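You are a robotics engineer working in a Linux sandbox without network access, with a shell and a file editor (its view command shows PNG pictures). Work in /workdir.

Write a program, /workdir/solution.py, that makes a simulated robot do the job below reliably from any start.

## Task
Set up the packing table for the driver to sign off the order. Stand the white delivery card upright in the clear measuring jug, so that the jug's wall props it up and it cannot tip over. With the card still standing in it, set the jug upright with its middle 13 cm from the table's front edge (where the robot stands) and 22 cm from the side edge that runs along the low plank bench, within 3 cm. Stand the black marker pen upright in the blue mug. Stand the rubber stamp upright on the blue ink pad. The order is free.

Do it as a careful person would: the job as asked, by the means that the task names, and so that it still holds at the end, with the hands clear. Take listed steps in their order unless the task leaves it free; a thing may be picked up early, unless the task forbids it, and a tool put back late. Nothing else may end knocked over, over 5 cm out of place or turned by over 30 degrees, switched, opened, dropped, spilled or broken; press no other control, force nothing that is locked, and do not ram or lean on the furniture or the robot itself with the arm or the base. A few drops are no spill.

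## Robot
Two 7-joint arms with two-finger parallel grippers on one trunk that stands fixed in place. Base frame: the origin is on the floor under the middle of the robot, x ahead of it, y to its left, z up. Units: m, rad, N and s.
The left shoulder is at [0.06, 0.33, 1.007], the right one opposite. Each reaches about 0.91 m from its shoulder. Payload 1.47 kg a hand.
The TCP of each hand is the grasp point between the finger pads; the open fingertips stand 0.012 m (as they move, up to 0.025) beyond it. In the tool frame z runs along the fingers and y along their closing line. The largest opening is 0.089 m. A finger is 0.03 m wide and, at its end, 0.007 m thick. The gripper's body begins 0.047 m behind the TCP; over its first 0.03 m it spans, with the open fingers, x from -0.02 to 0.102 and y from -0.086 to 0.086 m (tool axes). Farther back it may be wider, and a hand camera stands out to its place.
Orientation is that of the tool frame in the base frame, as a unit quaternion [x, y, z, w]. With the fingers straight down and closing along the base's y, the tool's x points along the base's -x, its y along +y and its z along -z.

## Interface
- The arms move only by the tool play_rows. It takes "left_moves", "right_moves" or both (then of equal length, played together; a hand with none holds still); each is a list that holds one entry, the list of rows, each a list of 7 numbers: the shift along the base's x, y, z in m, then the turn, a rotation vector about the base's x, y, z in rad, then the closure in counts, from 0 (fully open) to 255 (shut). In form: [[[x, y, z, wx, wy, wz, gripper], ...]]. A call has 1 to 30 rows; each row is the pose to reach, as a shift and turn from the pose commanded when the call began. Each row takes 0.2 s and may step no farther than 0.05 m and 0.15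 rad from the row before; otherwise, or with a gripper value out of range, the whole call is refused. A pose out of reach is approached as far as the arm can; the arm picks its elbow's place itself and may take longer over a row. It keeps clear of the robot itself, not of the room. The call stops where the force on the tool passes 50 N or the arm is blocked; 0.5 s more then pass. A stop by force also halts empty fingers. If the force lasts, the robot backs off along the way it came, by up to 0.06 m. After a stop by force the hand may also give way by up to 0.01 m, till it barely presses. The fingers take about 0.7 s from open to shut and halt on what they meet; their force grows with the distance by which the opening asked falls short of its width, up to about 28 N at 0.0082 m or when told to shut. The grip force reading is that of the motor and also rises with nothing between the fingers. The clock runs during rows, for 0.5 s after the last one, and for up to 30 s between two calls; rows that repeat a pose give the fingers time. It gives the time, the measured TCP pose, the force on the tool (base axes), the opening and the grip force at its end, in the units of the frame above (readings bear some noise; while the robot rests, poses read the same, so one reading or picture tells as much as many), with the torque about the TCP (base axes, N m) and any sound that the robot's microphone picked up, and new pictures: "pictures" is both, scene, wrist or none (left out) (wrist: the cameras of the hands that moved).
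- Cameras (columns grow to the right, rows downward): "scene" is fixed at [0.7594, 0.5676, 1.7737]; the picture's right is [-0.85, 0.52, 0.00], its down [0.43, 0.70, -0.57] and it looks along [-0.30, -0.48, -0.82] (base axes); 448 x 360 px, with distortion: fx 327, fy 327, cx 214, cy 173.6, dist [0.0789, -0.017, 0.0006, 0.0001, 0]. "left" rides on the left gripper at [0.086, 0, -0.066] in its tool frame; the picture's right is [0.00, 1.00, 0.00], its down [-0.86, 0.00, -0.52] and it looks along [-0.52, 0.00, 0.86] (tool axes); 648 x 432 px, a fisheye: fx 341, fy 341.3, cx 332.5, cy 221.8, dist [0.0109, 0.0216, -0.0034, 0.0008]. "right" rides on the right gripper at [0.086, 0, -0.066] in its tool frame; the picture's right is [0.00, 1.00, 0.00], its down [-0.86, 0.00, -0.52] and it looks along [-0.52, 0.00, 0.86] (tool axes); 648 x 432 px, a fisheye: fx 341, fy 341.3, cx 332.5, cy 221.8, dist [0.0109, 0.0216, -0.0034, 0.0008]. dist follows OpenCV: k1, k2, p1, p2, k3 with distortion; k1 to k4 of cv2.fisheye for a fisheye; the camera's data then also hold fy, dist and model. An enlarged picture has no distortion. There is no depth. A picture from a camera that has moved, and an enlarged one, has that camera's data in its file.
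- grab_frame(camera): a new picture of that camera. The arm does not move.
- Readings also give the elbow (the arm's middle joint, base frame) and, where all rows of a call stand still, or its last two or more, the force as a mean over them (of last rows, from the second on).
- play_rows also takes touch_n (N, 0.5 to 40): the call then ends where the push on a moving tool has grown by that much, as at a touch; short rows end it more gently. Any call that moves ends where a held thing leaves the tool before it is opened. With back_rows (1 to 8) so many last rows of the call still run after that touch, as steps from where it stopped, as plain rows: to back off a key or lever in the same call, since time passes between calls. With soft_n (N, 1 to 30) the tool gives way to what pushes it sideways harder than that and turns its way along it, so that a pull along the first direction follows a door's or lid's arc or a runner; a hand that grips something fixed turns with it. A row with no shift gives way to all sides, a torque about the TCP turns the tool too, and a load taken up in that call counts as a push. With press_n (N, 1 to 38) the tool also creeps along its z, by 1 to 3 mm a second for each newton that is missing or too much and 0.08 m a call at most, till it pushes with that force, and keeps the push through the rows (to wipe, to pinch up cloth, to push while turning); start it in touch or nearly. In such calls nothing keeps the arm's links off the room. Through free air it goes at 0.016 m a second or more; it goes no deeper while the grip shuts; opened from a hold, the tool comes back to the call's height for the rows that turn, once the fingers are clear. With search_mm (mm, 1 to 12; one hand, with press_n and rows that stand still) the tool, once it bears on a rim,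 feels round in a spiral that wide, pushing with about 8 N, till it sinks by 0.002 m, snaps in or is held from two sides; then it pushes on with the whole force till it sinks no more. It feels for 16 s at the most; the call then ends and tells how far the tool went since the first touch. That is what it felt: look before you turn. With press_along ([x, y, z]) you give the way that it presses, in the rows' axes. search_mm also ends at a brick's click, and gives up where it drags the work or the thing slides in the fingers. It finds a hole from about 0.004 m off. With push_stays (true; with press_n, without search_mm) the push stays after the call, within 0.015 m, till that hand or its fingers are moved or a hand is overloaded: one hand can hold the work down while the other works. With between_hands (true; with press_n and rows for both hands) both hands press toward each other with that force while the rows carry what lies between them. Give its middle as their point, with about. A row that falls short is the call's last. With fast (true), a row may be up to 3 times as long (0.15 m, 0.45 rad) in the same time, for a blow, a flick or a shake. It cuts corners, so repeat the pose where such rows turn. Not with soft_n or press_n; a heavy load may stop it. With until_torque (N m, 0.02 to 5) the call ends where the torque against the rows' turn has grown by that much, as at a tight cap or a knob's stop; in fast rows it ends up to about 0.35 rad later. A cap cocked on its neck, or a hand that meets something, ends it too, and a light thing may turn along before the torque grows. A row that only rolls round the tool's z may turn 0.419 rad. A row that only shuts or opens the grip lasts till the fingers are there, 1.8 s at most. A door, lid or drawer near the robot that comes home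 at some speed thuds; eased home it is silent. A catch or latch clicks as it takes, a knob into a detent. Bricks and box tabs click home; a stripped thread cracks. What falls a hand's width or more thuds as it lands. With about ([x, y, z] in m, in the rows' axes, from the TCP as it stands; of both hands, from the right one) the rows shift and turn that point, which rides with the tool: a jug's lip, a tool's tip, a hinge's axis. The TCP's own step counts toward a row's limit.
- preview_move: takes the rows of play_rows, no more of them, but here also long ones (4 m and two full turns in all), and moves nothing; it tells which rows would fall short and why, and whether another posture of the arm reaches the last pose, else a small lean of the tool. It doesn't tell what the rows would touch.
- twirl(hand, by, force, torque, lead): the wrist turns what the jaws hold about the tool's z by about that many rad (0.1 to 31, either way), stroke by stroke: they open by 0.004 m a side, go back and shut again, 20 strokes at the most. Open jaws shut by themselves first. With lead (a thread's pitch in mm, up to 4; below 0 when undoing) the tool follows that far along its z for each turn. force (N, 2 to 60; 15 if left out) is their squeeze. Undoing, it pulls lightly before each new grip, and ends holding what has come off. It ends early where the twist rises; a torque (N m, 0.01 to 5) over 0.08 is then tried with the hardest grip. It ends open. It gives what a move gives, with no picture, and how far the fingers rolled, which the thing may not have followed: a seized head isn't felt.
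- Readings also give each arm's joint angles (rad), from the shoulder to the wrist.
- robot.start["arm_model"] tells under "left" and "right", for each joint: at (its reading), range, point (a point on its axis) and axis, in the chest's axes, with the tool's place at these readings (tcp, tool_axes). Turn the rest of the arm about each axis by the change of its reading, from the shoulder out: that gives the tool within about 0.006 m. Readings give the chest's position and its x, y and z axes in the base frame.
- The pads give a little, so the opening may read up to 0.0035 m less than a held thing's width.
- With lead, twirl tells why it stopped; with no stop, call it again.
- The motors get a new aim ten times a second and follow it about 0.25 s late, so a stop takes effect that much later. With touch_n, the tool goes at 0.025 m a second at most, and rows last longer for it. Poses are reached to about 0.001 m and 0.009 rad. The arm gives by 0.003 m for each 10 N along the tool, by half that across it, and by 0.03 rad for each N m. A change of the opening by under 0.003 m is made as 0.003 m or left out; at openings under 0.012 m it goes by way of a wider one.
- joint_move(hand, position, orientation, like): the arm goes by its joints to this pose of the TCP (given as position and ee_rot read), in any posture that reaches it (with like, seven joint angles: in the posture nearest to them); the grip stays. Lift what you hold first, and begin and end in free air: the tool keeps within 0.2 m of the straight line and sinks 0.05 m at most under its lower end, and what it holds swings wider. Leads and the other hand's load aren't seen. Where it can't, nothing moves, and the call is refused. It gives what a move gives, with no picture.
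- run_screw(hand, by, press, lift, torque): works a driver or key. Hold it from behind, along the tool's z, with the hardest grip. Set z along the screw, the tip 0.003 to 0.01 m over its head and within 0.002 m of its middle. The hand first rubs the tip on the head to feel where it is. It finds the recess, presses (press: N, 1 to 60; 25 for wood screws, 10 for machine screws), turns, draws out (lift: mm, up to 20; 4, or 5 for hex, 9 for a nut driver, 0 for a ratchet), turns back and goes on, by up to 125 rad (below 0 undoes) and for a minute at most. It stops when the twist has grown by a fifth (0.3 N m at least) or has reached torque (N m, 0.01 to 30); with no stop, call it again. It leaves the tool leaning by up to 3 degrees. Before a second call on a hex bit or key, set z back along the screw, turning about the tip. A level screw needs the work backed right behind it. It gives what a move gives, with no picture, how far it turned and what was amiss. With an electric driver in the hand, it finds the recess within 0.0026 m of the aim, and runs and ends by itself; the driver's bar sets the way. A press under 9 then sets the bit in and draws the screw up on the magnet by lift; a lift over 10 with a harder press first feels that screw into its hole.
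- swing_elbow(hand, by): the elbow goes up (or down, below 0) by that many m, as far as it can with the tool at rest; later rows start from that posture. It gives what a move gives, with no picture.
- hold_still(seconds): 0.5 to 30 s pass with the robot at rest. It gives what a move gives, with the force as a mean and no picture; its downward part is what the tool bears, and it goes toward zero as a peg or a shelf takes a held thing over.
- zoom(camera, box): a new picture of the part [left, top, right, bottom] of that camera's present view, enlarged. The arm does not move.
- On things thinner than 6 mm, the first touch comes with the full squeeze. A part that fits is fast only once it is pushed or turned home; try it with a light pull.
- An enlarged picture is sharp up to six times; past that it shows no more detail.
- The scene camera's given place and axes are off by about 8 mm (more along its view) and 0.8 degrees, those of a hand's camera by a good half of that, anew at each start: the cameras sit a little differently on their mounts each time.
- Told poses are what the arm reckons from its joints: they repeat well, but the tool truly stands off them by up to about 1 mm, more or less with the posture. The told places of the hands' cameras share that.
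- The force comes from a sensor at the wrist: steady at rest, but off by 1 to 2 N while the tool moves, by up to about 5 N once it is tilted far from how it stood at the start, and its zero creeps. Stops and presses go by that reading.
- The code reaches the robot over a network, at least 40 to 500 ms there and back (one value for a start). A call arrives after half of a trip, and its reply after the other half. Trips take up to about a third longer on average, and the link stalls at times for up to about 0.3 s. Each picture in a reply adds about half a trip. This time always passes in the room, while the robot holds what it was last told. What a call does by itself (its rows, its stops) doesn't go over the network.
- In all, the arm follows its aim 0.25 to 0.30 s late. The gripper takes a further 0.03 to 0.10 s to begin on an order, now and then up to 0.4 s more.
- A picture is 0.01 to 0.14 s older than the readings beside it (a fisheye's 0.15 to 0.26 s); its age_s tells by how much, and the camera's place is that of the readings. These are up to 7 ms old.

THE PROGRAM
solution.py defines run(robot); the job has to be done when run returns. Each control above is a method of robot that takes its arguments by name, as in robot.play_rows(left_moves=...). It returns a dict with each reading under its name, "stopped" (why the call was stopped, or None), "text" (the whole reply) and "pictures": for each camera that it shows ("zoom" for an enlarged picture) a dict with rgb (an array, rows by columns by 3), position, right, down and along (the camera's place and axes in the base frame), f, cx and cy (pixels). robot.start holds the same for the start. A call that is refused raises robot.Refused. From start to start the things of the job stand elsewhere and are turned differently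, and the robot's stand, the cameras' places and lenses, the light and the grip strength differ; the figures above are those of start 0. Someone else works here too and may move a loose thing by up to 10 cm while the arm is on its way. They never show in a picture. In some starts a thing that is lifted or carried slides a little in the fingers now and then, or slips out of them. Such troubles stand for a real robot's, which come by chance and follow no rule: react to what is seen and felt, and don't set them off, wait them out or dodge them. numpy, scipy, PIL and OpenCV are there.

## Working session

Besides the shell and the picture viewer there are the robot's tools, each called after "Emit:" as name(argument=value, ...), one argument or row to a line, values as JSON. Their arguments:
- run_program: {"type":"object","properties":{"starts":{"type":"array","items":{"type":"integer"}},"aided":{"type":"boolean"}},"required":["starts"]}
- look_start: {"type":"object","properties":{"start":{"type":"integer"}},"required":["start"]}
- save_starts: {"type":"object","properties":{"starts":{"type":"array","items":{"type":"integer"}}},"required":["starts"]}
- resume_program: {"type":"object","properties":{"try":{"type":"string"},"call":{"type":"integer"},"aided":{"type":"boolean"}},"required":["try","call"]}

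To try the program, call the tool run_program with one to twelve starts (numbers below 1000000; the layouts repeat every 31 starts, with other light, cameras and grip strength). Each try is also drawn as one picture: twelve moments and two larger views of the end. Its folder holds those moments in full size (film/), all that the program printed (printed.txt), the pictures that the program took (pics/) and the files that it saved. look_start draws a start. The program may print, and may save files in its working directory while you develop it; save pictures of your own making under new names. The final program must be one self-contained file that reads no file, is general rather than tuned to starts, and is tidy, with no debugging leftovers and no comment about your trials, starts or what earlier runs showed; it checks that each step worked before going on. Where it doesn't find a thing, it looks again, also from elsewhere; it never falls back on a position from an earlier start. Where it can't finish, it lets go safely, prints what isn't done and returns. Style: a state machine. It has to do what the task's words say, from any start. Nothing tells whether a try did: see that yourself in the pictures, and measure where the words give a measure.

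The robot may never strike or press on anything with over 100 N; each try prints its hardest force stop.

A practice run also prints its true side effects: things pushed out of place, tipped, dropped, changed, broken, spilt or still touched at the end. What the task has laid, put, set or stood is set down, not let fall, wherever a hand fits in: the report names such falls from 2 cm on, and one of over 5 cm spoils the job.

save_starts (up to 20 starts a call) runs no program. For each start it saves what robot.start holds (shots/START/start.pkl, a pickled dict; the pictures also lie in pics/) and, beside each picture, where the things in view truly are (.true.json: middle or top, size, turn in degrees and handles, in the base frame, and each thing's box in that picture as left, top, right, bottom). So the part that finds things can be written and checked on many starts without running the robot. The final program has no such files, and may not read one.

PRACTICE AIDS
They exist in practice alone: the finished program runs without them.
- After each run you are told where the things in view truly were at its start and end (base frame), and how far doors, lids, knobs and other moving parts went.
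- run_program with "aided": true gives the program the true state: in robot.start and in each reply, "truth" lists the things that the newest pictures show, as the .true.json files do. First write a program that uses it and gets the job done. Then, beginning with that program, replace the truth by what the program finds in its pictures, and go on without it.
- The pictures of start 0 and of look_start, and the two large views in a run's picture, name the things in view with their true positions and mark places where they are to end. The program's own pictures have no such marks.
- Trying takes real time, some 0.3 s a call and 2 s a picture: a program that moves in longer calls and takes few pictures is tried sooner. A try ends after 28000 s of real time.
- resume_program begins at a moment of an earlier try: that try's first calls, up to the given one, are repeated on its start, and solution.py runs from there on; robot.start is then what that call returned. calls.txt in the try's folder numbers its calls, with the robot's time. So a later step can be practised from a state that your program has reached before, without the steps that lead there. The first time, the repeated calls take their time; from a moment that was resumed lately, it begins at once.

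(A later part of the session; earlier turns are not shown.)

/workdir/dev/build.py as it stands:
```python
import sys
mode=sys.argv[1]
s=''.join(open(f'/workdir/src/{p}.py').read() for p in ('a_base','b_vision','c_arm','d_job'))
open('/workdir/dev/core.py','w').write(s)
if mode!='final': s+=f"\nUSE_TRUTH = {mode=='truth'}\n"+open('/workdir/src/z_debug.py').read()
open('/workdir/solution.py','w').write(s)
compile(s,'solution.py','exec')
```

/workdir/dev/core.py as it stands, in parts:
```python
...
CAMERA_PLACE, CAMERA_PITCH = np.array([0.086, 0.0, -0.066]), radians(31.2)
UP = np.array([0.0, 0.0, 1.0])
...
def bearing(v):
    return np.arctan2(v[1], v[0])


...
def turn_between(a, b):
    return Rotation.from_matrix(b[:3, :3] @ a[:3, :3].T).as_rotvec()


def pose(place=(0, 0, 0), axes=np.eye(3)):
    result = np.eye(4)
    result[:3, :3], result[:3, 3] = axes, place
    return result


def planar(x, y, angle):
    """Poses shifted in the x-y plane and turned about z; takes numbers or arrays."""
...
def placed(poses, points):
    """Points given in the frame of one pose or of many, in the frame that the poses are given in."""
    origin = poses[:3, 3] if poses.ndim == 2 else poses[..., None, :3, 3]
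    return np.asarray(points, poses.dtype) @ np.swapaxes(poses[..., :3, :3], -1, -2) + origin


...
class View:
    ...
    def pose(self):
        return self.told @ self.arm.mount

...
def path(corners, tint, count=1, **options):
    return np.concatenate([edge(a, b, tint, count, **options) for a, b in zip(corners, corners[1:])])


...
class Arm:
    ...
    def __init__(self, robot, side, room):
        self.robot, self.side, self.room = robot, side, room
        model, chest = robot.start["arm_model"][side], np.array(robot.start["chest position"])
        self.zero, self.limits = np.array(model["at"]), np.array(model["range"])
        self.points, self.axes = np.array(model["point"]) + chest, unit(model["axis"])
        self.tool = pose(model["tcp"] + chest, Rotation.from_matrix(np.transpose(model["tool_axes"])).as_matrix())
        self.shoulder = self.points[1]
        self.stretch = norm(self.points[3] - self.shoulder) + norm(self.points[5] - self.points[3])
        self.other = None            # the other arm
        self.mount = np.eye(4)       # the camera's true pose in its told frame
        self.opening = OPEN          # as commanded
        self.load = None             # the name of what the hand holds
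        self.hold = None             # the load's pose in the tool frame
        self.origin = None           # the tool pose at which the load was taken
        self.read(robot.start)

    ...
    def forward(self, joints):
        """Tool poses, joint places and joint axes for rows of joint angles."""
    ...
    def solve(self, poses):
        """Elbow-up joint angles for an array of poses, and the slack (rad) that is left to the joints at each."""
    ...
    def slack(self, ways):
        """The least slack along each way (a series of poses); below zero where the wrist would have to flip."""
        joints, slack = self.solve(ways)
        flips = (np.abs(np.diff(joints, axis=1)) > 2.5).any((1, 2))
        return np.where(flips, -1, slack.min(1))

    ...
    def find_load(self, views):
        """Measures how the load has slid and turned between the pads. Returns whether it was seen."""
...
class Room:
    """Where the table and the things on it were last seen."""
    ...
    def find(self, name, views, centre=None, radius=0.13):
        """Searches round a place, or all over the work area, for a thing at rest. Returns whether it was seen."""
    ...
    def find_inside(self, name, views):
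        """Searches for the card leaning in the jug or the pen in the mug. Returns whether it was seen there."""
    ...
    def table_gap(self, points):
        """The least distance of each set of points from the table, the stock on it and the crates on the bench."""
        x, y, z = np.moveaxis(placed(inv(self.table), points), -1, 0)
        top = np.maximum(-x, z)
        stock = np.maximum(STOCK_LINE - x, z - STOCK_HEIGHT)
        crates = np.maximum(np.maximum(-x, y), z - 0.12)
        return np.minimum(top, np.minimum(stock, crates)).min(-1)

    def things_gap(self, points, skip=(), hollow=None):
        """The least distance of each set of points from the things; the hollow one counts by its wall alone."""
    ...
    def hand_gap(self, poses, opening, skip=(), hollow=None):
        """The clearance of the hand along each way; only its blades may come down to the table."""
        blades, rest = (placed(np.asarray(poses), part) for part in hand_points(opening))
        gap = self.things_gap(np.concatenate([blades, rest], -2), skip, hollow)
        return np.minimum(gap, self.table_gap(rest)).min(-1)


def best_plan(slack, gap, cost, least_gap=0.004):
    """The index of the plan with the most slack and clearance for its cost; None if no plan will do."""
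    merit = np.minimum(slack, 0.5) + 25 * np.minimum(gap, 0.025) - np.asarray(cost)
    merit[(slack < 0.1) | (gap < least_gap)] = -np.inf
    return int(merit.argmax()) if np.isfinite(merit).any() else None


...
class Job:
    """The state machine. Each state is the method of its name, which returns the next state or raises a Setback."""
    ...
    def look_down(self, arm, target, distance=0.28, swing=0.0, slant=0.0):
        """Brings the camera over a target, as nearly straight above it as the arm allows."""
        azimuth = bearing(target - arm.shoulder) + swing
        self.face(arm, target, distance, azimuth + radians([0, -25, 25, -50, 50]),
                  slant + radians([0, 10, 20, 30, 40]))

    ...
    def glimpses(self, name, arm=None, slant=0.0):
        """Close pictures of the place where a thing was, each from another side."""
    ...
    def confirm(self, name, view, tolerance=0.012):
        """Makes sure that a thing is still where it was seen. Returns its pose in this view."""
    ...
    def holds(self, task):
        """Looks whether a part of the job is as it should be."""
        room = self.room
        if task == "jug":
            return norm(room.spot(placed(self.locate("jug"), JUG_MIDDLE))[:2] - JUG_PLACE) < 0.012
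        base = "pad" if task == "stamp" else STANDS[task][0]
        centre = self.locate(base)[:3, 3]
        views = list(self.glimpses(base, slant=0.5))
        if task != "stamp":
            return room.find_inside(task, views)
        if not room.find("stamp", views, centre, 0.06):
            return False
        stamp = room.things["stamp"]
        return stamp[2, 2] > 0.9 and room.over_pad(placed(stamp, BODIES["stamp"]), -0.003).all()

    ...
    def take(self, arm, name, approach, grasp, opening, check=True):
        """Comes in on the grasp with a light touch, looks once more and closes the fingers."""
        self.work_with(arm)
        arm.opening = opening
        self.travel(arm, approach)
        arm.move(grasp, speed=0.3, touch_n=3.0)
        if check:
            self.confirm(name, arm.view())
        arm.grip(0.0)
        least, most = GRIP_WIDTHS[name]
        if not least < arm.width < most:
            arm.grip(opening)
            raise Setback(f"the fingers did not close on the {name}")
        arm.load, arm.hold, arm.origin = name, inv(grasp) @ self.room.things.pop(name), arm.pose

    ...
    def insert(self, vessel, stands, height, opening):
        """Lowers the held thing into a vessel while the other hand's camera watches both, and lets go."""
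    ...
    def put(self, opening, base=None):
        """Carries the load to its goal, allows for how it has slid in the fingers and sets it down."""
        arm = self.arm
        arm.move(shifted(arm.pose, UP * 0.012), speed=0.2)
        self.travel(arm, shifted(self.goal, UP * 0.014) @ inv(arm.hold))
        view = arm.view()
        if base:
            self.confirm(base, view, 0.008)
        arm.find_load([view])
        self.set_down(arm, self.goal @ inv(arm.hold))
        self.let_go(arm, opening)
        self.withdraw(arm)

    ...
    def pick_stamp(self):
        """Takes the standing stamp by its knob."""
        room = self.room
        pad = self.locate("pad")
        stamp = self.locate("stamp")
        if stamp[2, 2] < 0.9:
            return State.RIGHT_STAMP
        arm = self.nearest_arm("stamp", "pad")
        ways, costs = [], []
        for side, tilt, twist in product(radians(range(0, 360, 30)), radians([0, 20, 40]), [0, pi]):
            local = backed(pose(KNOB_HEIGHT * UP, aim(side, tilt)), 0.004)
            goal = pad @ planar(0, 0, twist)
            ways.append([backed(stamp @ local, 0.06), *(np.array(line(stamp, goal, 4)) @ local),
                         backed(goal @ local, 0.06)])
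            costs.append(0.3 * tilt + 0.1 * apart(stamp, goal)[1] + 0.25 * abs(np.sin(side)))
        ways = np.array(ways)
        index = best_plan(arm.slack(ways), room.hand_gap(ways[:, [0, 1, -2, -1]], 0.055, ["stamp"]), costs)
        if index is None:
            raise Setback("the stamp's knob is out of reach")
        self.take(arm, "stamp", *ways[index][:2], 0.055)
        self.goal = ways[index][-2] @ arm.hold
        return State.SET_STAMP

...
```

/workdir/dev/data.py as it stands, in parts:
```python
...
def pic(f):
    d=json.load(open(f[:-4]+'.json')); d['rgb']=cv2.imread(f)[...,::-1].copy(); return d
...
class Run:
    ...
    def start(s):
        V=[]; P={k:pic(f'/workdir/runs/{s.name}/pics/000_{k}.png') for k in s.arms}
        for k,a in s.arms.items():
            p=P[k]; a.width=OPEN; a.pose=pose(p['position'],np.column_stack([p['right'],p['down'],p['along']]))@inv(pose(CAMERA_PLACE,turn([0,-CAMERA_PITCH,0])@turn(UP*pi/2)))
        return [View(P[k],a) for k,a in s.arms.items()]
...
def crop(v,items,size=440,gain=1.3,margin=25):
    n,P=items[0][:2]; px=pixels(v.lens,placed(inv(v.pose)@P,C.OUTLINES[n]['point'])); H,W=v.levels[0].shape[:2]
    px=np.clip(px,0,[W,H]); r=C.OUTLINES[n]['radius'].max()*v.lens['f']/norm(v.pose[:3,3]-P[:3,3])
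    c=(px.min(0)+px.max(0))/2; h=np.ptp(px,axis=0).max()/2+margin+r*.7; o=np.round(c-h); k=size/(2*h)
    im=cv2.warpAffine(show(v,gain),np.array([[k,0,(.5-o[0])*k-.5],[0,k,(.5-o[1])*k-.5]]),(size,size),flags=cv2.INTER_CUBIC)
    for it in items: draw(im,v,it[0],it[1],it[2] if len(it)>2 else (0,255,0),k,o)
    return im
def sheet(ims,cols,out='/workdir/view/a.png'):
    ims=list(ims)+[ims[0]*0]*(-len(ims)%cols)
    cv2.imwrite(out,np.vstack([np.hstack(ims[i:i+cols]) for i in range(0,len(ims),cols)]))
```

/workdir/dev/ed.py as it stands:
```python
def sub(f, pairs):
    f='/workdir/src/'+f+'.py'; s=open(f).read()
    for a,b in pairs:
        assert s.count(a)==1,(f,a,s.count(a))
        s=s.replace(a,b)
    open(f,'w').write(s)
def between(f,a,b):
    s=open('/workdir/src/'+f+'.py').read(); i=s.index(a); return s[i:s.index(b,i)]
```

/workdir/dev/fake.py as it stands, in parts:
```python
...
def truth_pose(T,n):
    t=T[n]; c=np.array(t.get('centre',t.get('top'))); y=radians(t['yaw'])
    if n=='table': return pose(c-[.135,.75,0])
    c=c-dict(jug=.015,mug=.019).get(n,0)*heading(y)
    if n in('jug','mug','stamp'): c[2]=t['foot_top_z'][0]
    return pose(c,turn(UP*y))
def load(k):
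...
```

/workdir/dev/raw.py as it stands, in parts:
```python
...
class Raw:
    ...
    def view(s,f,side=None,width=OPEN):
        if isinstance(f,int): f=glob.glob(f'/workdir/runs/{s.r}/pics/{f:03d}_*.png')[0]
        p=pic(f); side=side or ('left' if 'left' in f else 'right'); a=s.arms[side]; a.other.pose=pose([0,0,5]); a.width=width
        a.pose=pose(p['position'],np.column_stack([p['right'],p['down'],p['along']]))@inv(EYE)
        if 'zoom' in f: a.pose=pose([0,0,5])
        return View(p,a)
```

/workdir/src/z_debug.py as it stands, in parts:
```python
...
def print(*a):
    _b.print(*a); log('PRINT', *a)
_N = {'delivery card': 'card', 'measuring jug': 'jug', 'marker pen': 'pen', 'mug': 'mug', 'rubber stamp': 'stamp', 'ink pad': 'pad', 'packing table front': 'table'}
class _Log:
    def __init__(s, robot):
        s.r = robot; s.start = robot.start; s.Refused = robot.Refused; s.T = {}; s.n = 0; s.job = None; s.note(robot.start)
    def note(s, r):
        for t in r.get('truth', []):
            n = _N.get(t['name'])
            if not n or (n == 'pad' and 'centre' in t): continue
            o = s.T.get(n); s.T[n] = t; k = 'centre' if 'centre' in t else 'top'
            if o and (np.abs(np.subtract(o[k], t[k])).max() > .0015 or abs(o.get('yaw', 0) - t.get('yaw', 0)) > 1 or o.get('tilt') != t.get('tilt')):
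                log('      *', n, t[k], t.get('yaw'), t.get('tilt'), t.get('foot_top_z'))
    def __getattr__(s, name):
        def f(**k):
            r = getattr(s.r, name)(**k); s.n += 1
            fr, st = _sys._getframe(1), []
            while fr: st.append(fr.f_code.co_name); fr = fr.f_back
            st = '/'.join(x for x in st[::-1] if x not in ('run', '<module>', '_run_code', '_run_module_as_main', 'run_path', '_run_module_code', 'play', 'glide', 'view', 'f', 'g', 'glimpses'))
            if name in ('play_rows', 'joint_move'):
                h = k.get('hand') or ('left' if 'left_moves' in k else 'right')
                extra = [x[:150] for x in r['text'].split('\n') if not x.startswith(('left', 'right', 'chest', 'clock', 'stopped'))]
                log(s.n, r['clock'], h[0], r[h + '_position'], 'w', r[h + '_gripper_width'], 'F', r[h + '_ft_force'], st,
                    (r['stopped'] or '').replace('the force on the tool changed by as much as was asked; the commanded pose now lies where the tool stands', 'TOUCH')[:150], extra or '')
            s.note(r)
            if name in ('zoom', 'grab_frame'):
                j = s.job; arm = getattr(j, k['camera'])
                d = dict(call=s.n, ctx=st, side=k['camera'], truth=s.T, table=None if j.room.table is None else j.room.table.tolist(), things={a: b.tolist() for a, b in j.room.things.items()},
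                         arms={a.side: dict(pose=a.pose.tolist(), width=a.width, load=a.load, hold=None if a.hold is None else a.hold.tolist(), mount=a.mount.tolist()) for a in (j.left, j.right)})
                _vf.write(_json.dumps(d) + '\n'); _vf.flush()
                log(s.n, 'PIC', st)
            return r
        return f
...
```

View /workdir/view/a.png

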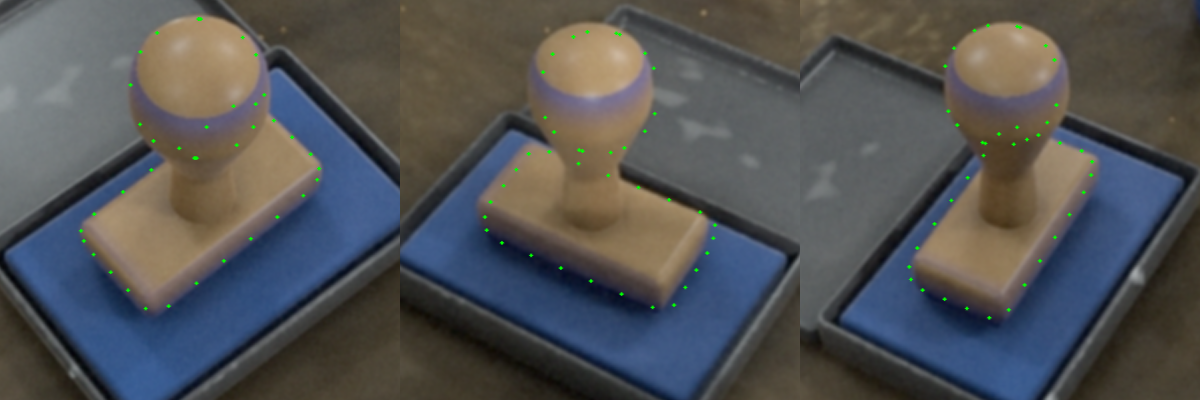

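View /workdir/runs/030_start138/film.png

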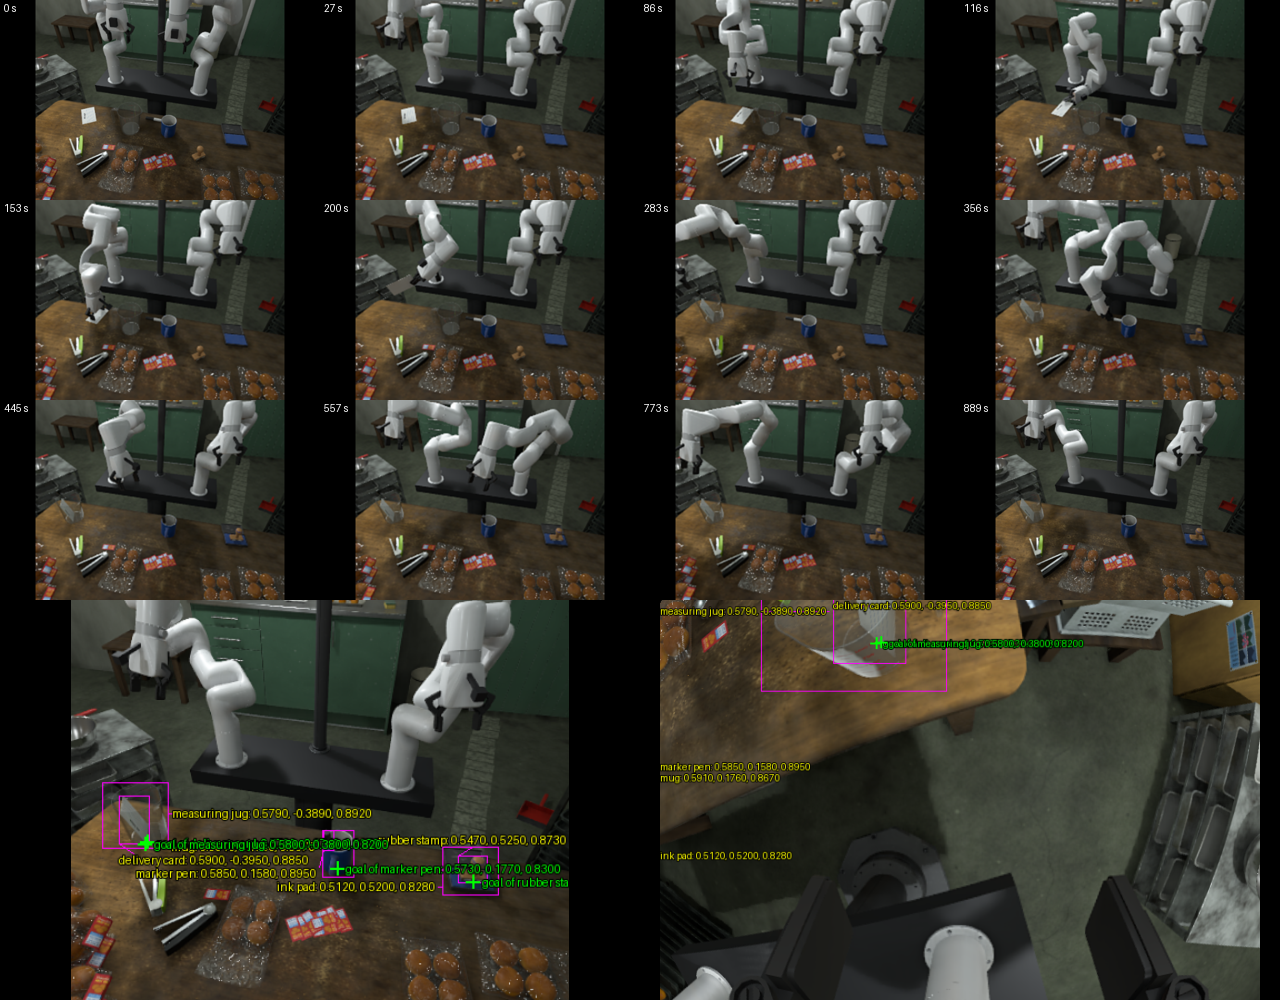

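```bash
cd /workdir; cat dev/h.sh; cat dev/h_right.py; sed -n 160,178p runs/030_start138/calls.txt | tr '\n' ';'; python3 - <<'EOF'
import sys; sys.path.insert(0,'/workdir/dev')
from raw import *
for n in (200,203,206,208,243,246,248):
    p=pic(glob.glob(f'/workdir/runs/030_start138/pics/{n:03d}_*.png')[0]); print(n,np.round(p['position'],3),np.round(p['along'],2),np.round(p['right'],2))
EOF
```

```text
#!/bin/bash
# h.sh harness "args"
cd /workdir; python3 dev/build.py debug >/dev/null; sed "s/@ARGS@/$2/" dev/$1 >> solution.py

def run(robot):
    robot.start['pictures'] = {k: robot.grab_frame(camera=k)['pictures'][k] for k in ('left', 'right')}
    rb = _Log(robot); _RB.append(rb); job = rb.job = Job(rb)
    job.room.table = truth_pose({'table': dict(top=@ARGS@, yaw=-90)}, 'table')
    for a in (job.left, job.right): a.opening = a.width
    def survey():
        job.right.move(shifted(job.right.pose, [-.03, 0, .08]))
        above = job.sweep()
        calibrate(above, job.room.table); calibrate(above, job.room.table)
        for name in ('pad', 'stamp', 'mug', 'pen', 'jug'): job.room.find(name, above)
        job.done = {'card', 'jug'}; job.attempts.update(stamp=99, pen=99, card=1)
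        return State.INSPECT
    job.survey = survey
    job.run()
    log('END', {n: (t.get('centre', t.get('top')), t.get('yaw'), t.get('tilt'), t.get('foot_top_z')) for n, t in rb.T.items() if n in ('card', 'jug')})
160 398.9 s play_rows;161 398.9 s zoom;162 401.3 s play_rows;163 401.4 s zoom;164 408.2 s play_rows;165 409.9 s play_rows;166 409.9 s zoom;167 414.8 s play_rows;168 417.5 s play_rows;169 417.6 s zoom;170 420.6 s play_rows;171 420.7 s zoom;172 426.7 s play_rows;173 426.8 s zoom;174 434.0 s play_rows;175 435.0 s play_rows;176 435.8 s play_rows;177 438.8 s play_rows;178 438.9 s grab_frame;200 [0.473 0.369 1.141] [ 0.24 -0.47 -0.85] [-0.89 -0.45  0.  ]
203 [ 0.577 -0.376  1.16 ] [-0.13  0.01 -0.99] [-0.09 -1.    0.  ]
206 [ 0.462 -0.309  1.126] [ 0.3  -0.18 -0.94] [-0.5  -0.86  0.  ]
208 [ 0.412 -0.519  1.14 ] [ 0.4   0.34 -0.85] [ 0.65 -0.76 -0.  ]
243 [ 0.578 -0.376  1.161] [-0.13  0.01 -0.99] [-0.09 -1.   -0.  ]
246 [ 0.462 -0.309  1.126] [ 0.3  -0.18 -0.94] [-0.5  -0.86  0.  ]
248 [ 0.411 -0.52   1.14 ] [ 0.41  0.35 -0.85] [ 0.65 -0.76  0.  ]
```

```bash
cd /workdir; cat > /tmp/t5.py <<'EOF'
import sys; sys.path.insert(0,'/workdir/dev')
from raw import *
R=Raw('030_start138'); room=Room(); room.table=R.table; ims=[]
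_f=C.fit
def spy(*x,**k):
    r=_f(*x,**k); spy.last=r; return r
C.fit=spy
J=planar(.579,-.374,radians(-91)); J[2,3]=.82
for n in (139,203,206,208,243,246,248,403,405,407,411,413):
    v=R.view(n,'right'); room.things={}; room.find('jug',[v],J[:3,3]); P,s=spy.last; Q,q=_f('jug',[v],[J],.004)
    print(n,P[:3,3],'%.0f %.2f'%(np.degrees(bearing(P[:3,0])),s),' from truth',Q[:3,3],'%.2f'%q)
    if len(ims)<4: ims.append(crop(v,[('jug',Q),('jug',P,(0,0,255))],420))
sheet(ims,4)
EOF
python3 dev/build.py debug; OMP_NUM_THREADS=1 python3 /tmp/t5.py; python3 dev/build.py final
```

```text
139 [ 0.5776 -0.376   0.82  ] -91 0.76  from truth [ 0.5777 -0.3762  0.82  ] 0.75
203 [ 0.5776 -0.3764  0.82  ] -91 0.74  from truth [ 0.5779 -0.3763  0.82  ] 0.74
206 [ 0.5765 -0.3754  0.82  ] -91 0.70  from truth [ 0.5765 -0.3755  0.82  ] 0.70
208 [ 0.5776 -0.3776  0.82  ] -91 0.73  from truth [ 0.5777 -0.3776  0.82  ] 0.73
243 [ 0.5778 -0.3761  0.82  ] -91 0.76  from truth [ 0.5777 -0.3761  0.82  ] 0.76
246 [ 0.5767 -0.3759  0.82  ] -91 0.72  from truth [ 0.5767 -0.3759  0.82  ] 0.72
248 [ 0.578  -0.3779  0.82  ] -91 0.73  from truth [ 0.5778 -0.3779  0.82  ] 0.73
403 [ 0.5777 -0.3758  0.82  ] -91 0.76  from truth [ 0.5777 -0.3758  0.82  ] 0.76
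405 [ 0.5768 -0.3758  0.82  ] -91 0.75  from truth [ 0.5767 -0.3759  0.82  ] 0.75
407 [ 0.5776 -0.3778  0.82  ] -92 0.72  from truth [ 0.5776 -0.3778  0.82  ] 0.72
411 [ 0.5766 -0.3754  0.82  ] -91 0.72  from truth [ 0.5765 -0.3752  0.82  ] 0.72
413 [ 0.5776 -0.376   0.82  ] -91 0.77  from truth [ 0.5776 -0.3758  0.82  ] 0.77
```

View /workdir/view/a.png

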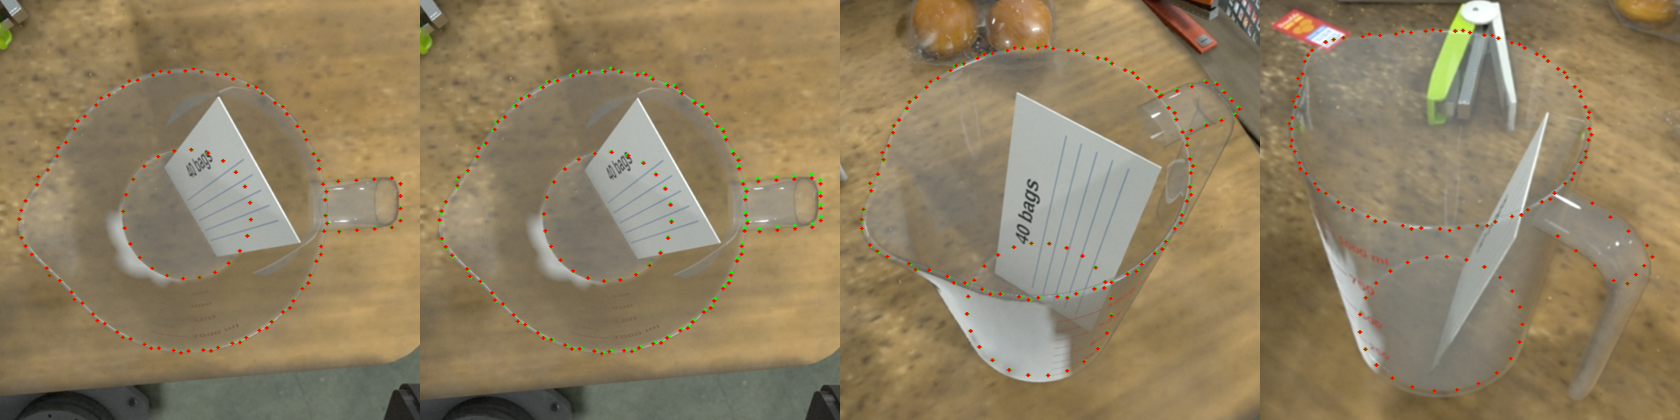

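```bash
cd /workdir; cat > dev/h_face.py <<'EOF'

def run(robot):
    robot.start['pictures'] = {k: robot.grab_frame(camera=k)['pictures'][k] for k in ('left', 'right')}
    rb = _Log(robot); _RB.append(rb); job = rb.job = Job(rb); room = job.room
    room.table = truth_pose({'table': dict(top=[.585, .15, .82], yaw=-90)}, 'table')
    up = pose(UP * .82)
    room.things = dict(jug=up @ planar(.5777, -.376, radians(-91)), mug=up @ planar(.572, .177, 0))
    a = job.right; orig = robot.play_rows
    log('joints', robot.start['right_joint angles'], 'mine', a.solve(a.pose[None])[0], 'left', robot.start['left_joint angles'])
    play = a.play
    def spy(poses, **o):
        poses = list(poses); J, S = a.solve(np.array(poses))
        for p, j, s in list(zip(poses, J, S))[::3]: log('  ', p[:3, 3], p[:3, 2], j, '%.2f' % s)
        rows = [[*(g[:3, 3] - a.pose[:3, 3]), *turn_between(a.pose, g), 0] for g in poses[:30]]
        log('preview', robot.preview_move(right_moves=[np.array(rows).tolist()])['text'])
        return play(poses, **o)
    a.play = spy
    try: job.look_down(a, placed(room.things['jug'], [0, 0, .06]), .34, -.8, .7)
    except Setback as e: log(e)
    r = robot.hold_still(seconds=.5); log(r['text'])
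EOF
bash dev/h.sh h_face.py ''
```

```text
(no output)
```

Emit:
resume_program(
  try="030_start138",
  call=173,
  aided=true,
)

```text
start 138: the program ran to its end; ended at 436 s after 5 calls; force stops 0; side effects: none; picture: runs/031_start138/film.png
truly, at the start (base frame, m): delivery card middle [0.547, -0.304, 0.821], turned -148.0 degrees; measuring jug middle [0.592, -0.045, 0.892], turned -90.0 degrees; packing table front top [0.585, 0.15, 0.82], turned -90.0 degrees; marker pen middle [0.5, 0.1, 0.829], turned -90.0 degrees; mug middle [0.591, 0.176, 0.867], turned -3.0 degrees; rubber stamp middle [0.689, 0.344, 0.859], turned 127.0 degrees; ink pad top [0.548, 0.524, 0.834], turned 96.0 degrees
truly, at the end (base frame, m): delivery card middle [0.59, -0.395, 0.885], turned -64.0 degrees; measuring jug middle [0.579, -0.389, 0.892], turned -91.0 degrees; packing table front top [0.585, 0.15, 0.82], turned -90.0 degrees; marker pen middle [0.585, 0.158, 0.895], turned -45.0 degrees; mug middle [0.591, 0.176, 0.867], turned -3.0 degrees; rubber stamp middle [0.547, 0.525, 0.873], turned 98.0 degrees; ink pad top [0.548, 0.524, 0.834], turned 96.0 degrees; green stapler cover middle [0.756, -0.232, 0.833], turned to 4.5 degrees (shut 4.0, open 125.0); green stapler magazine middle [0.765, -0.25, 0.834], turned to 14.0 degrees (shut 14.0, open 0.0); paper label middle [0.732, -0.102, 0.82], its own corners [[0.72, -0.135, 0.82], [0.75, -0.131, 0.82], [0.744, -0.07, 0.82], [0.714, -0.073, 0.82]], 100% lying open; ink pad middle [0.512, 0.52, 0.828], turned 96.0 degrees; green stapler middle [0.774, -0.253, 0.834], turned -136.0 degrees; staple drawer middle [0.662, -0.07, 0.725], slid to 0.0 (shut 0.0, open 0.3); black stapler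 middle [0.828, -0.134, 0.834], turned -49.0 degrees; sweet bun middle [0.764, -0.019, 0.839]
truly, parts that move: green stapler cover turns from 4 (shut) to 125 (open) degrees: 4.5 at the start, 4.5 to 4.5 on the way, 4.5 at the end; green stapler magazine turns from 14 (shut) to 0 (open) degrees: 14 at the start, 14 to 14 on the way, 14 at the end; black stapler magazine turns from 14 (shut) to 0 (open) degrees: 14 at the start, 14 to 14 on the way, 14 at the end; staple drawer slides from 0 (shut) to 300 (open) mm: 0 at the start, 0 to 0 on the way, 0 at the end; label drawer slides from 0 (shut) to 300 (open) mm: 0 at the start, 0 to 0 on the way, 0 at the end; black stapler cover turns from 4 (shut) to 125 (open) degrees: 4.5 at the start, 4.5 to 4.5 on the way, 4.5 at the end
```

```bash
cd /workdir; python3 dev/build.py final; cut -c1-420 runs/031_start138/log.txt
```

```text
joints [1.6, 0.272, -2.637, 2.377, 1.187, 1.534, -2.185] mine [[-0.983 -0.238  0.     2.387  1.112  1.414 -2.141]] left [-2.573, 1.119, 2.747, 2.339, -0.583, 1.527, 0.553]
   [ 0.426 -0.5    1.03 ] [ 0.654  0.592 -0.471] [-0.966 -0.242  0.     2.389  1.088  1.411 -2.099] 0.77
   [ 0.418 -0.448  1.002] [ 0.444  0.673 -0.592] [-0.827 -0.242  0.     2.389  0.915  1.411 -1.764] 0.77
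   [ 0.397 -0.402  0.973] [ 0.18   0.673 -0.718] [-0.661 -0.245  0.     2.39   0.708  1.408 -1.367] 0.77
   [ 0.372 -0.372  0.949] [-0.079  0.569 -0.818] [-0.487 -0.245  0.     2.39   0.492  1.408 -0.951] 0.77
   [ 0.349 -0.357  0.933] [-0.291  0.367 -0.884] [-0.305 -0.24   0.     2.388  0.269  1.413 -0.518] 0.77
   [ 0.339 -0.355  0.926] [-0.395  0.085 -0.915] [-0.119 -0.243  0.     2.39   0.038  1.409 -0.073] 0.77
   [ 0.345 -0.355  0.93 ] [-0.377 -0.216 -0.9  ] [ 0.068 -0.244  0.     2.391 -0.194  1.408  0.375] 0.77
   [ 0.365 -0.35   0.942] [-0.25  -0.483 -0.839] [ 0.251 -0.238  0.     2.387 -0.423  1.415  0.815] 0.77
   [ 0.395 -0.329  0.964] [-0.027 -0.659 -0.751] [ 0.428 -0.243  0.     2.389 -0.639  1.411  1.235] 0.77
   [ 0.424 -0.292  0.992] [ 0.232 -0.735 -0.637] [ 0.596 -0.245  0.     2.39  -0.846  1.409  1.636] 0.77
   [ 0.446 -0.241  1.023] [ 0.487 -0.714 -0.504] [ 0.756 -0.245  0.     2.39  -1.044  1.41   2.017] 0.77
   [ 0.452 -0.222  1.034] [ 0.563 -0.693 -0.449] [ 0.806 -0.236  0.     2.387 -1.113  1.417  2.144] 0.77
preview right hand would fall short: row 30 (row 30: the arm would meet the robot's body; short by 0.011 m and 0.07 rad; another posture of the arm reaches the last pose)
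1 435.0 r [0.4368, -0.2681, 1.0066] w 0.0888 F [0.2, -0.8, -0.4] look_down/face/travel/move/spy  
the right hand met something
clock: 436.1
left_position: [0.3297, 0.4294, 1.1468]
left_ee_rot: [0.969, 0.149, 0.197, -0.029]
left_ft_force: [-0.7, 0.0, -0.6]
left_mean force: [-0.55, -0.05, -0.53]
left_ft_torque: [0.01, -0.14, -0.02]
left_gripper_width: 0.0888
left_finger_force: 0.0
left_joint angles: [-2.573, 1.119, 2.747, 2.339, -0.583, 1.527, 0.553]
left_elbow: [-0.133, 0.4781, 1.179]
right_position: [0.4368, -0.2682, 1.0067]
right_ee_rot: [0.819, -0.339, 0.346, 0.308]
right_ft_force: [-0.1, -0.9, -0.4]
right_mean force: [0.02, -0.9, -0.32]
right_ft_torque: [0.03, -0.02, 0.06]
right_gripper_width: 0.0888
right_finger_force: 0.0
right_joint angles: [1.929, 2.061, -2.032, 2.381, 0.986, 1.468, 0.274]
right_elbow: [0.01, -0.0612, 0.8901]
chest position: [0.0, -0.0001, 1.0069]
chest axes: [[1.0, 0.0, 0.0], [0.0, 1.0, 0.0], [0.0, 0.0, 1.0]]
```

```bash
cd /workdir; python3 - <<'EOF'
import sys; sys.path.insert(0,'dev')
from ed import *
import pickle,numpy as np
st=pickle.load(open('shots/0/start.pkl','rb'))
for s in('left','right'): print(np.array(st['arm_model'][s]['range']).T, np.array(st['arm_model'][s]['axis'])[0])
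sub('z_debug',[("'F', r[h + '_ft_force'], st,","'F', r[h + '_ft_force'], 'J', np.round(r[h + '_joint angles'], 1).tolist(), 'E %.2f/%.2f' % (r[h + '_elbow'][2], _elbow(getattr(s.job, h), r, h)), st,"),
("class _Log:","def _elbow(a, r, h):\n    P = pose(r[h + '_position'], Rotation.from_quat(r[h + '_ee_rot']).as_matrix())\n    return a.forward(a.solve(P[None])[0])[1][0, 3, 2]\nclass _Log:")])
sub('d_job',[('''        views = list(self.glimpses(base, slant=0.5))
        if task != "stamp":
            return room.find_inside(task, views)
        if not room.find("stamp", views, centre, 0.06):
            return False
''','''        views = self.glimpses(base, slant=0.5)
        if task != "stamp":
            return room.find_inside(task, list(views))
        if not any(room.find("stamp", [view], centre, 0.06) for view in views):
            return False
'''),
('''        return np.minimum(gap, self.table_gap(rest)).min(-1)
''','''        return np.minimum(gap, self.table_gap(rest)).min(-1)

    def hidden(self, poses):
        """For each tool pose, whether the mug hides what lies at the fingertips from the hand's camera."""
        sight = placed(poses, np.linspace(CAMERA_PLACE, [0, 0, 0.04], 10))
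        return self.things_gap(sight, set(self.things) - {"mug"}) < 0.012
'''),
('''        if check:
            self.confirm(name, arm.view())''','''        if check and not self.room.hidden(grasp):
            self.confirm(name, arm.view())'''),
('''        ways = np.array(ways)
        index = best_plan(arm.slack(ways), room.hand_gap(ways[:, [0, 1, -2, -1]], 0.055, ["stamp"]), costs)
''','''        ways = np.array(ways)
        costs = np.add(costs, room.hidden(ways[:, [1, -2]]).sum(1))
        index = best_plan(arm.slack(ways), room.hand_gap(ways[:, [0, 1, -2, -1]], 0.055, ["stamp"]), costs)
'''),
('''        view = arm.view()
        if base:
            self.confirm(base, view, 0.008)
        arm.find_load([view])
''','''        if not self.room.hidden(arm.pose):
            view = arm.view()
            if base:
                self.confirm(base, view, 0.008)
            arm.find_load([view])
''')])
EOF
python3 dev/build.py debug
```

```text
[[-3.05433 -2.02458 -3.05433 -0.05236 -3.05433 -1.65806 -3.05433]
 [ 3.05433  2.05949  3.05433  3.15905  3.05433  3.10669  3.05433]] [ 0.  0. -1.]
[[-3.05433 -2.02458 -3.05433 -0.05236 -3.05433 -1.65806 -3.05433]
 [ 3.05433  2.05949  3.05433  3.15905  3.05433  3.10669  3.05433]] [0. 0. 1.]
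```

Emit:
run_program(
  starts=[138,135,140],
  aided=true,
)

```text
start 138: the program ran to its end; ended at 561 s after 242 calls; force stops 0; side effects: none; picture: runs/032_start138/film.png
truly, at the start (base frame, m): delivery card middle [0.547, -0.304, 0.821], turned -148.0 degrees; measuring jug middle [0.592, -0.045, 0.892], turned -90.0 degrees; packing table front top [0.585, 0.15, 0.82], turned -90.0 degrees; marker pen middle [0.5, 0.1, 0.829], turned -90.0 degrees; mug middle [0.591, 0.176, 0.867], turned -3.0 degrees; rubber stamp middle [0.689, 0.344, 0.859], turned 127.0 degrees; ink pad top [0.548, 0.524, 0.834], turned 96.0 degrees
truly, at the end (base frame, m): delivery card middle [0.591, -0.399, 0.885], turned -63.0 degrees; measuring jug middle [0.58, -0.391, 0.892], turned -91.0 degrees; packing table front top [0.585, 0.15, 0.82], turned -90.0 degrees; marker pen middle [0.574, 0.17, 0.895], turned -47.0 degrees; mug middle [0.591, 0.176, 0.867], turned -3.0 degrees; rubber stamp middle [0.548, 0.524, 0.873], turned 95.0 degrees; ink pad top [0.548, 0.524, 0.834], turned 96.0 degrees; ink pad middle [0.512, 0.52, 0.828], turned 96.0 degrees
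truly, parts that move: green stapler cover turns from 4 (shut) to 125 (open) degrees: 4.5 at the start, 4.5 to 4.5 on the way, 4.5 at the end; green stapler magazine turns from 14 (shut) to 0 (open) degrees: 14 at the start, 14 to 14 on the way, 14 at the end; black stapler magazine turns from 14 (shut) to 0 (open) degrees: 14 at the start, 14 to 14 on the way, 14 at the end; staple drawer slides from 0 (shut) to 300 (open) mm: 0 at the start, 0 to 0 on the way, 0 at the end; black stapler cover turns from 4 (shut) to 125 (open) degrees: 4.5 at the start, 4.5 to 4.5 on the way, 4.5 at the end
INSPECT: row 1 steps farther than a row can; nothing moved
CHECK: the right hand met something

start 135: the program ran to its end; ended at 484 s after 168 calls; force stops 0; side effects: none; picture: runs/032_start135/film.png
truly, at the start (base frame, m): delivery card middle [0.568, -0.182, 0.821], turned 152.0 degrees; measuring jug middle [0.603, 0.067, 0.892], turned -90.0 degrees; packing table front top [0.585, 0.2, 0.82], turned -90.0 degrees; marker pen middle [0.493, 0.088, 0.829], turned 71.0 degrees; mug middle [0.641, 0.235, 0.867], turned -95.0 degrees; rubber stamp middle [0.665, 0.328, 0.859], turned -6.0 degrees; ink pad top [0.576, 0.477, 0.834], turned -130.0 degrees
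truly, at the end (base frame, m): delivery card middle [0.596, -0.343, 0.885], turned -52.0 degrees; measuring jug middle [0.581, -0.338, 0.892], turned -90.0 degrees; packing table front top [0.585, 0.2, 0.82], turned -90.0 degrees; marker pen middle [0.656, 0.238, 0.894], turned -45.0 degrees; mug middle [0.641, 0.235, 0.867], turned -95.0 degrees; rubber stamp middle [0.577, 0.475, 0.873], turned 52.0 degrees; ink pad middle [0.604, 0.454, 0.828], turned -130.0 degrees
truly, parts that move: green stapler cover turns from 4 (shut) to 125 (open) degrees: 4.5 at the start, 4.5 to 4.5 on the way, 4.5 at the end; green stapler magazine turns from 14 (shut) to 0 (open) degrees: 14 at the start, 14 to 14 on the way, 14 at the end; black stapler magazine turns from 14 (shut) to 0 (open) degrees: 14 at the start, 14 to 14 on the way, 14 at the end; staple drawer slides from 0 (shut) to 300 (open) mm: 0 at the start, 0 to 0 on the way, 0 at the end; black stapler cover turns from 4 (shut) to 125 (open) degrees: 4.5 at the start, 4.5 to 4.5 on the way, 4.5 at the end
SLIDE_CARD: the card is no longer where it was

start 140: the program ran to its end; ended at 773 s after 309 calls; force stops 0; side effects: none; picture: runs/032_start140/film.png
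truly, at the start (base frame, m): delivery card middle [0.592, -0.341, 0.821], turned 127.0 degrees; measuring jug middle [0.657, -0.081, 0.892], turned -90.0 degrees; packing table front top [0.635, 0.1, 0.82], turned -90.0 degrees; marker pen middle [0.54, 0.059, 0.829], turned -74.0 degrees; mug middle [0.664, 0.129, 0.867], turned -125.0 degrees; rubber stamp middle [0.527, 0.371, 0.859], turned 135.0 degrees; ink pad top [0.669, 0.303, 0.834], turned -79.0 degrees
truly, at the end (base frame, m): delivery card middle [0.627, -0.451, 0.886], turned -101.0 degrees; measuring jug middle [0.628, -0.44, 0.892], turned -104.0 degrees; packing table front top [0.635, 0.1, 0.82], turned -90.0 degrees; marker pen middle [0.679, 0.136, 0.895], turned -79.0 degrees; mug middle [0.664, 0.129, 0.867], turned -125.0 degrees; rubber stamp middle [0.67, 0.304, 0.873], turned 102.0 degrees; ink pad top [0.669, 0.303, 0.834], turned -79.0 degrees
truly, parts that move: green stapler cover turns from 4 (shut) to 125 (open) degrees: 4.5 at the start, 4.5 to 4.5 on the way, 4.5 at the end; green stapler magazine turns from 14 (shut) to 0 (open) degrees: 14 at the start, 14 to 14 on the way, 14 at the end; black stapler magazine turns from 14 (shut) to 0 (open) degrees: 14 at the start, 14 to 14 on the way, 14 at the end; staple drawer slides from 0 (shut) to 300 (open) mm: 0 at the start, 0 to 0 on the way, 0 at the end; black stapler cover turns from 4 (shut) to 125 (open) degrees: 4.5 at the start, 4.5 to 4.5 on the way, 4.5 at the end; label drawer slides from 0 (shut) to 300 (open) mm: 0 at the start, 0 to 0 on the way, 0 at the end
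PICK_CARD: the fingers did not close on the card
STAND_CARD: the card slipped out of the fingers
STAND_CARD: the card slipped out of the fingers
STAND_CARD: the card slipped out of the fingers
```

```bash
cd /workdir; cat > dev/joints.py <<'EOF'
import re,sys,glob
for f in sorted(sum((glob.glob(f'/workdir/runs/{a}/log.txt') for a in sys.argv[2:]),[])):
    print(f.split('/')[-2]); last={}; mx={}
    for l in open(f):
        m=re.match(r'(\d+) \S+ ([lr]) (\[.*?\]) .* J (\[.*?\]) E (\S+)/(\S+) (\S+)',l)
        if not m: continue
        n,h,p,J,e,e0,c=m.groups(); J=eval(J); d=float(e0)-float(e); o=last.get(h)
        mx[h]=max(mx.get(h,(0,0)),(round(d,2),n))
        if int(sys.argv[1]) and (o is None or abs(J[2]-o[0])>.45 or abs(d-o[1])>.06): print(' ',n,h,p,J[:4],e,e0,c.replace('/look_down/face/travel/move','/look').replace('/travel/move',''))
        last[h]=(J[2],d)
    print('  worst elbow drop',mx)
EOF
python3 dev/joints.py 1 '032_start138' | cut -c1-150;  python3 dev/joints.py 0 '032*'
```

```text
032_start138
032_start135Traceback (most recent call last):
  File "/workdir/dev/joints.py", line 8, in <module>
    mx[h]=max(mx.get(h,(0,0)),(round(d,2),n))
          ~~~^^^^^^^^^^^^^^^^^^^^^^^^^^^^^^^^
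TypeError: '>' not supported between instances of 'str' and 'int'
Traceback (most recent call last):
  File "/workdir/dev/joints.py", line 8, in <module>
    mx[h]=max(mx.get(h,(0,0)),(round(d,2),n))
          ~~~^^^^^^^^^^^^^^^^^^^^^^^^^^^^^^^^
TypeError: '>' not supported between instances of 'str' and 'int'
```

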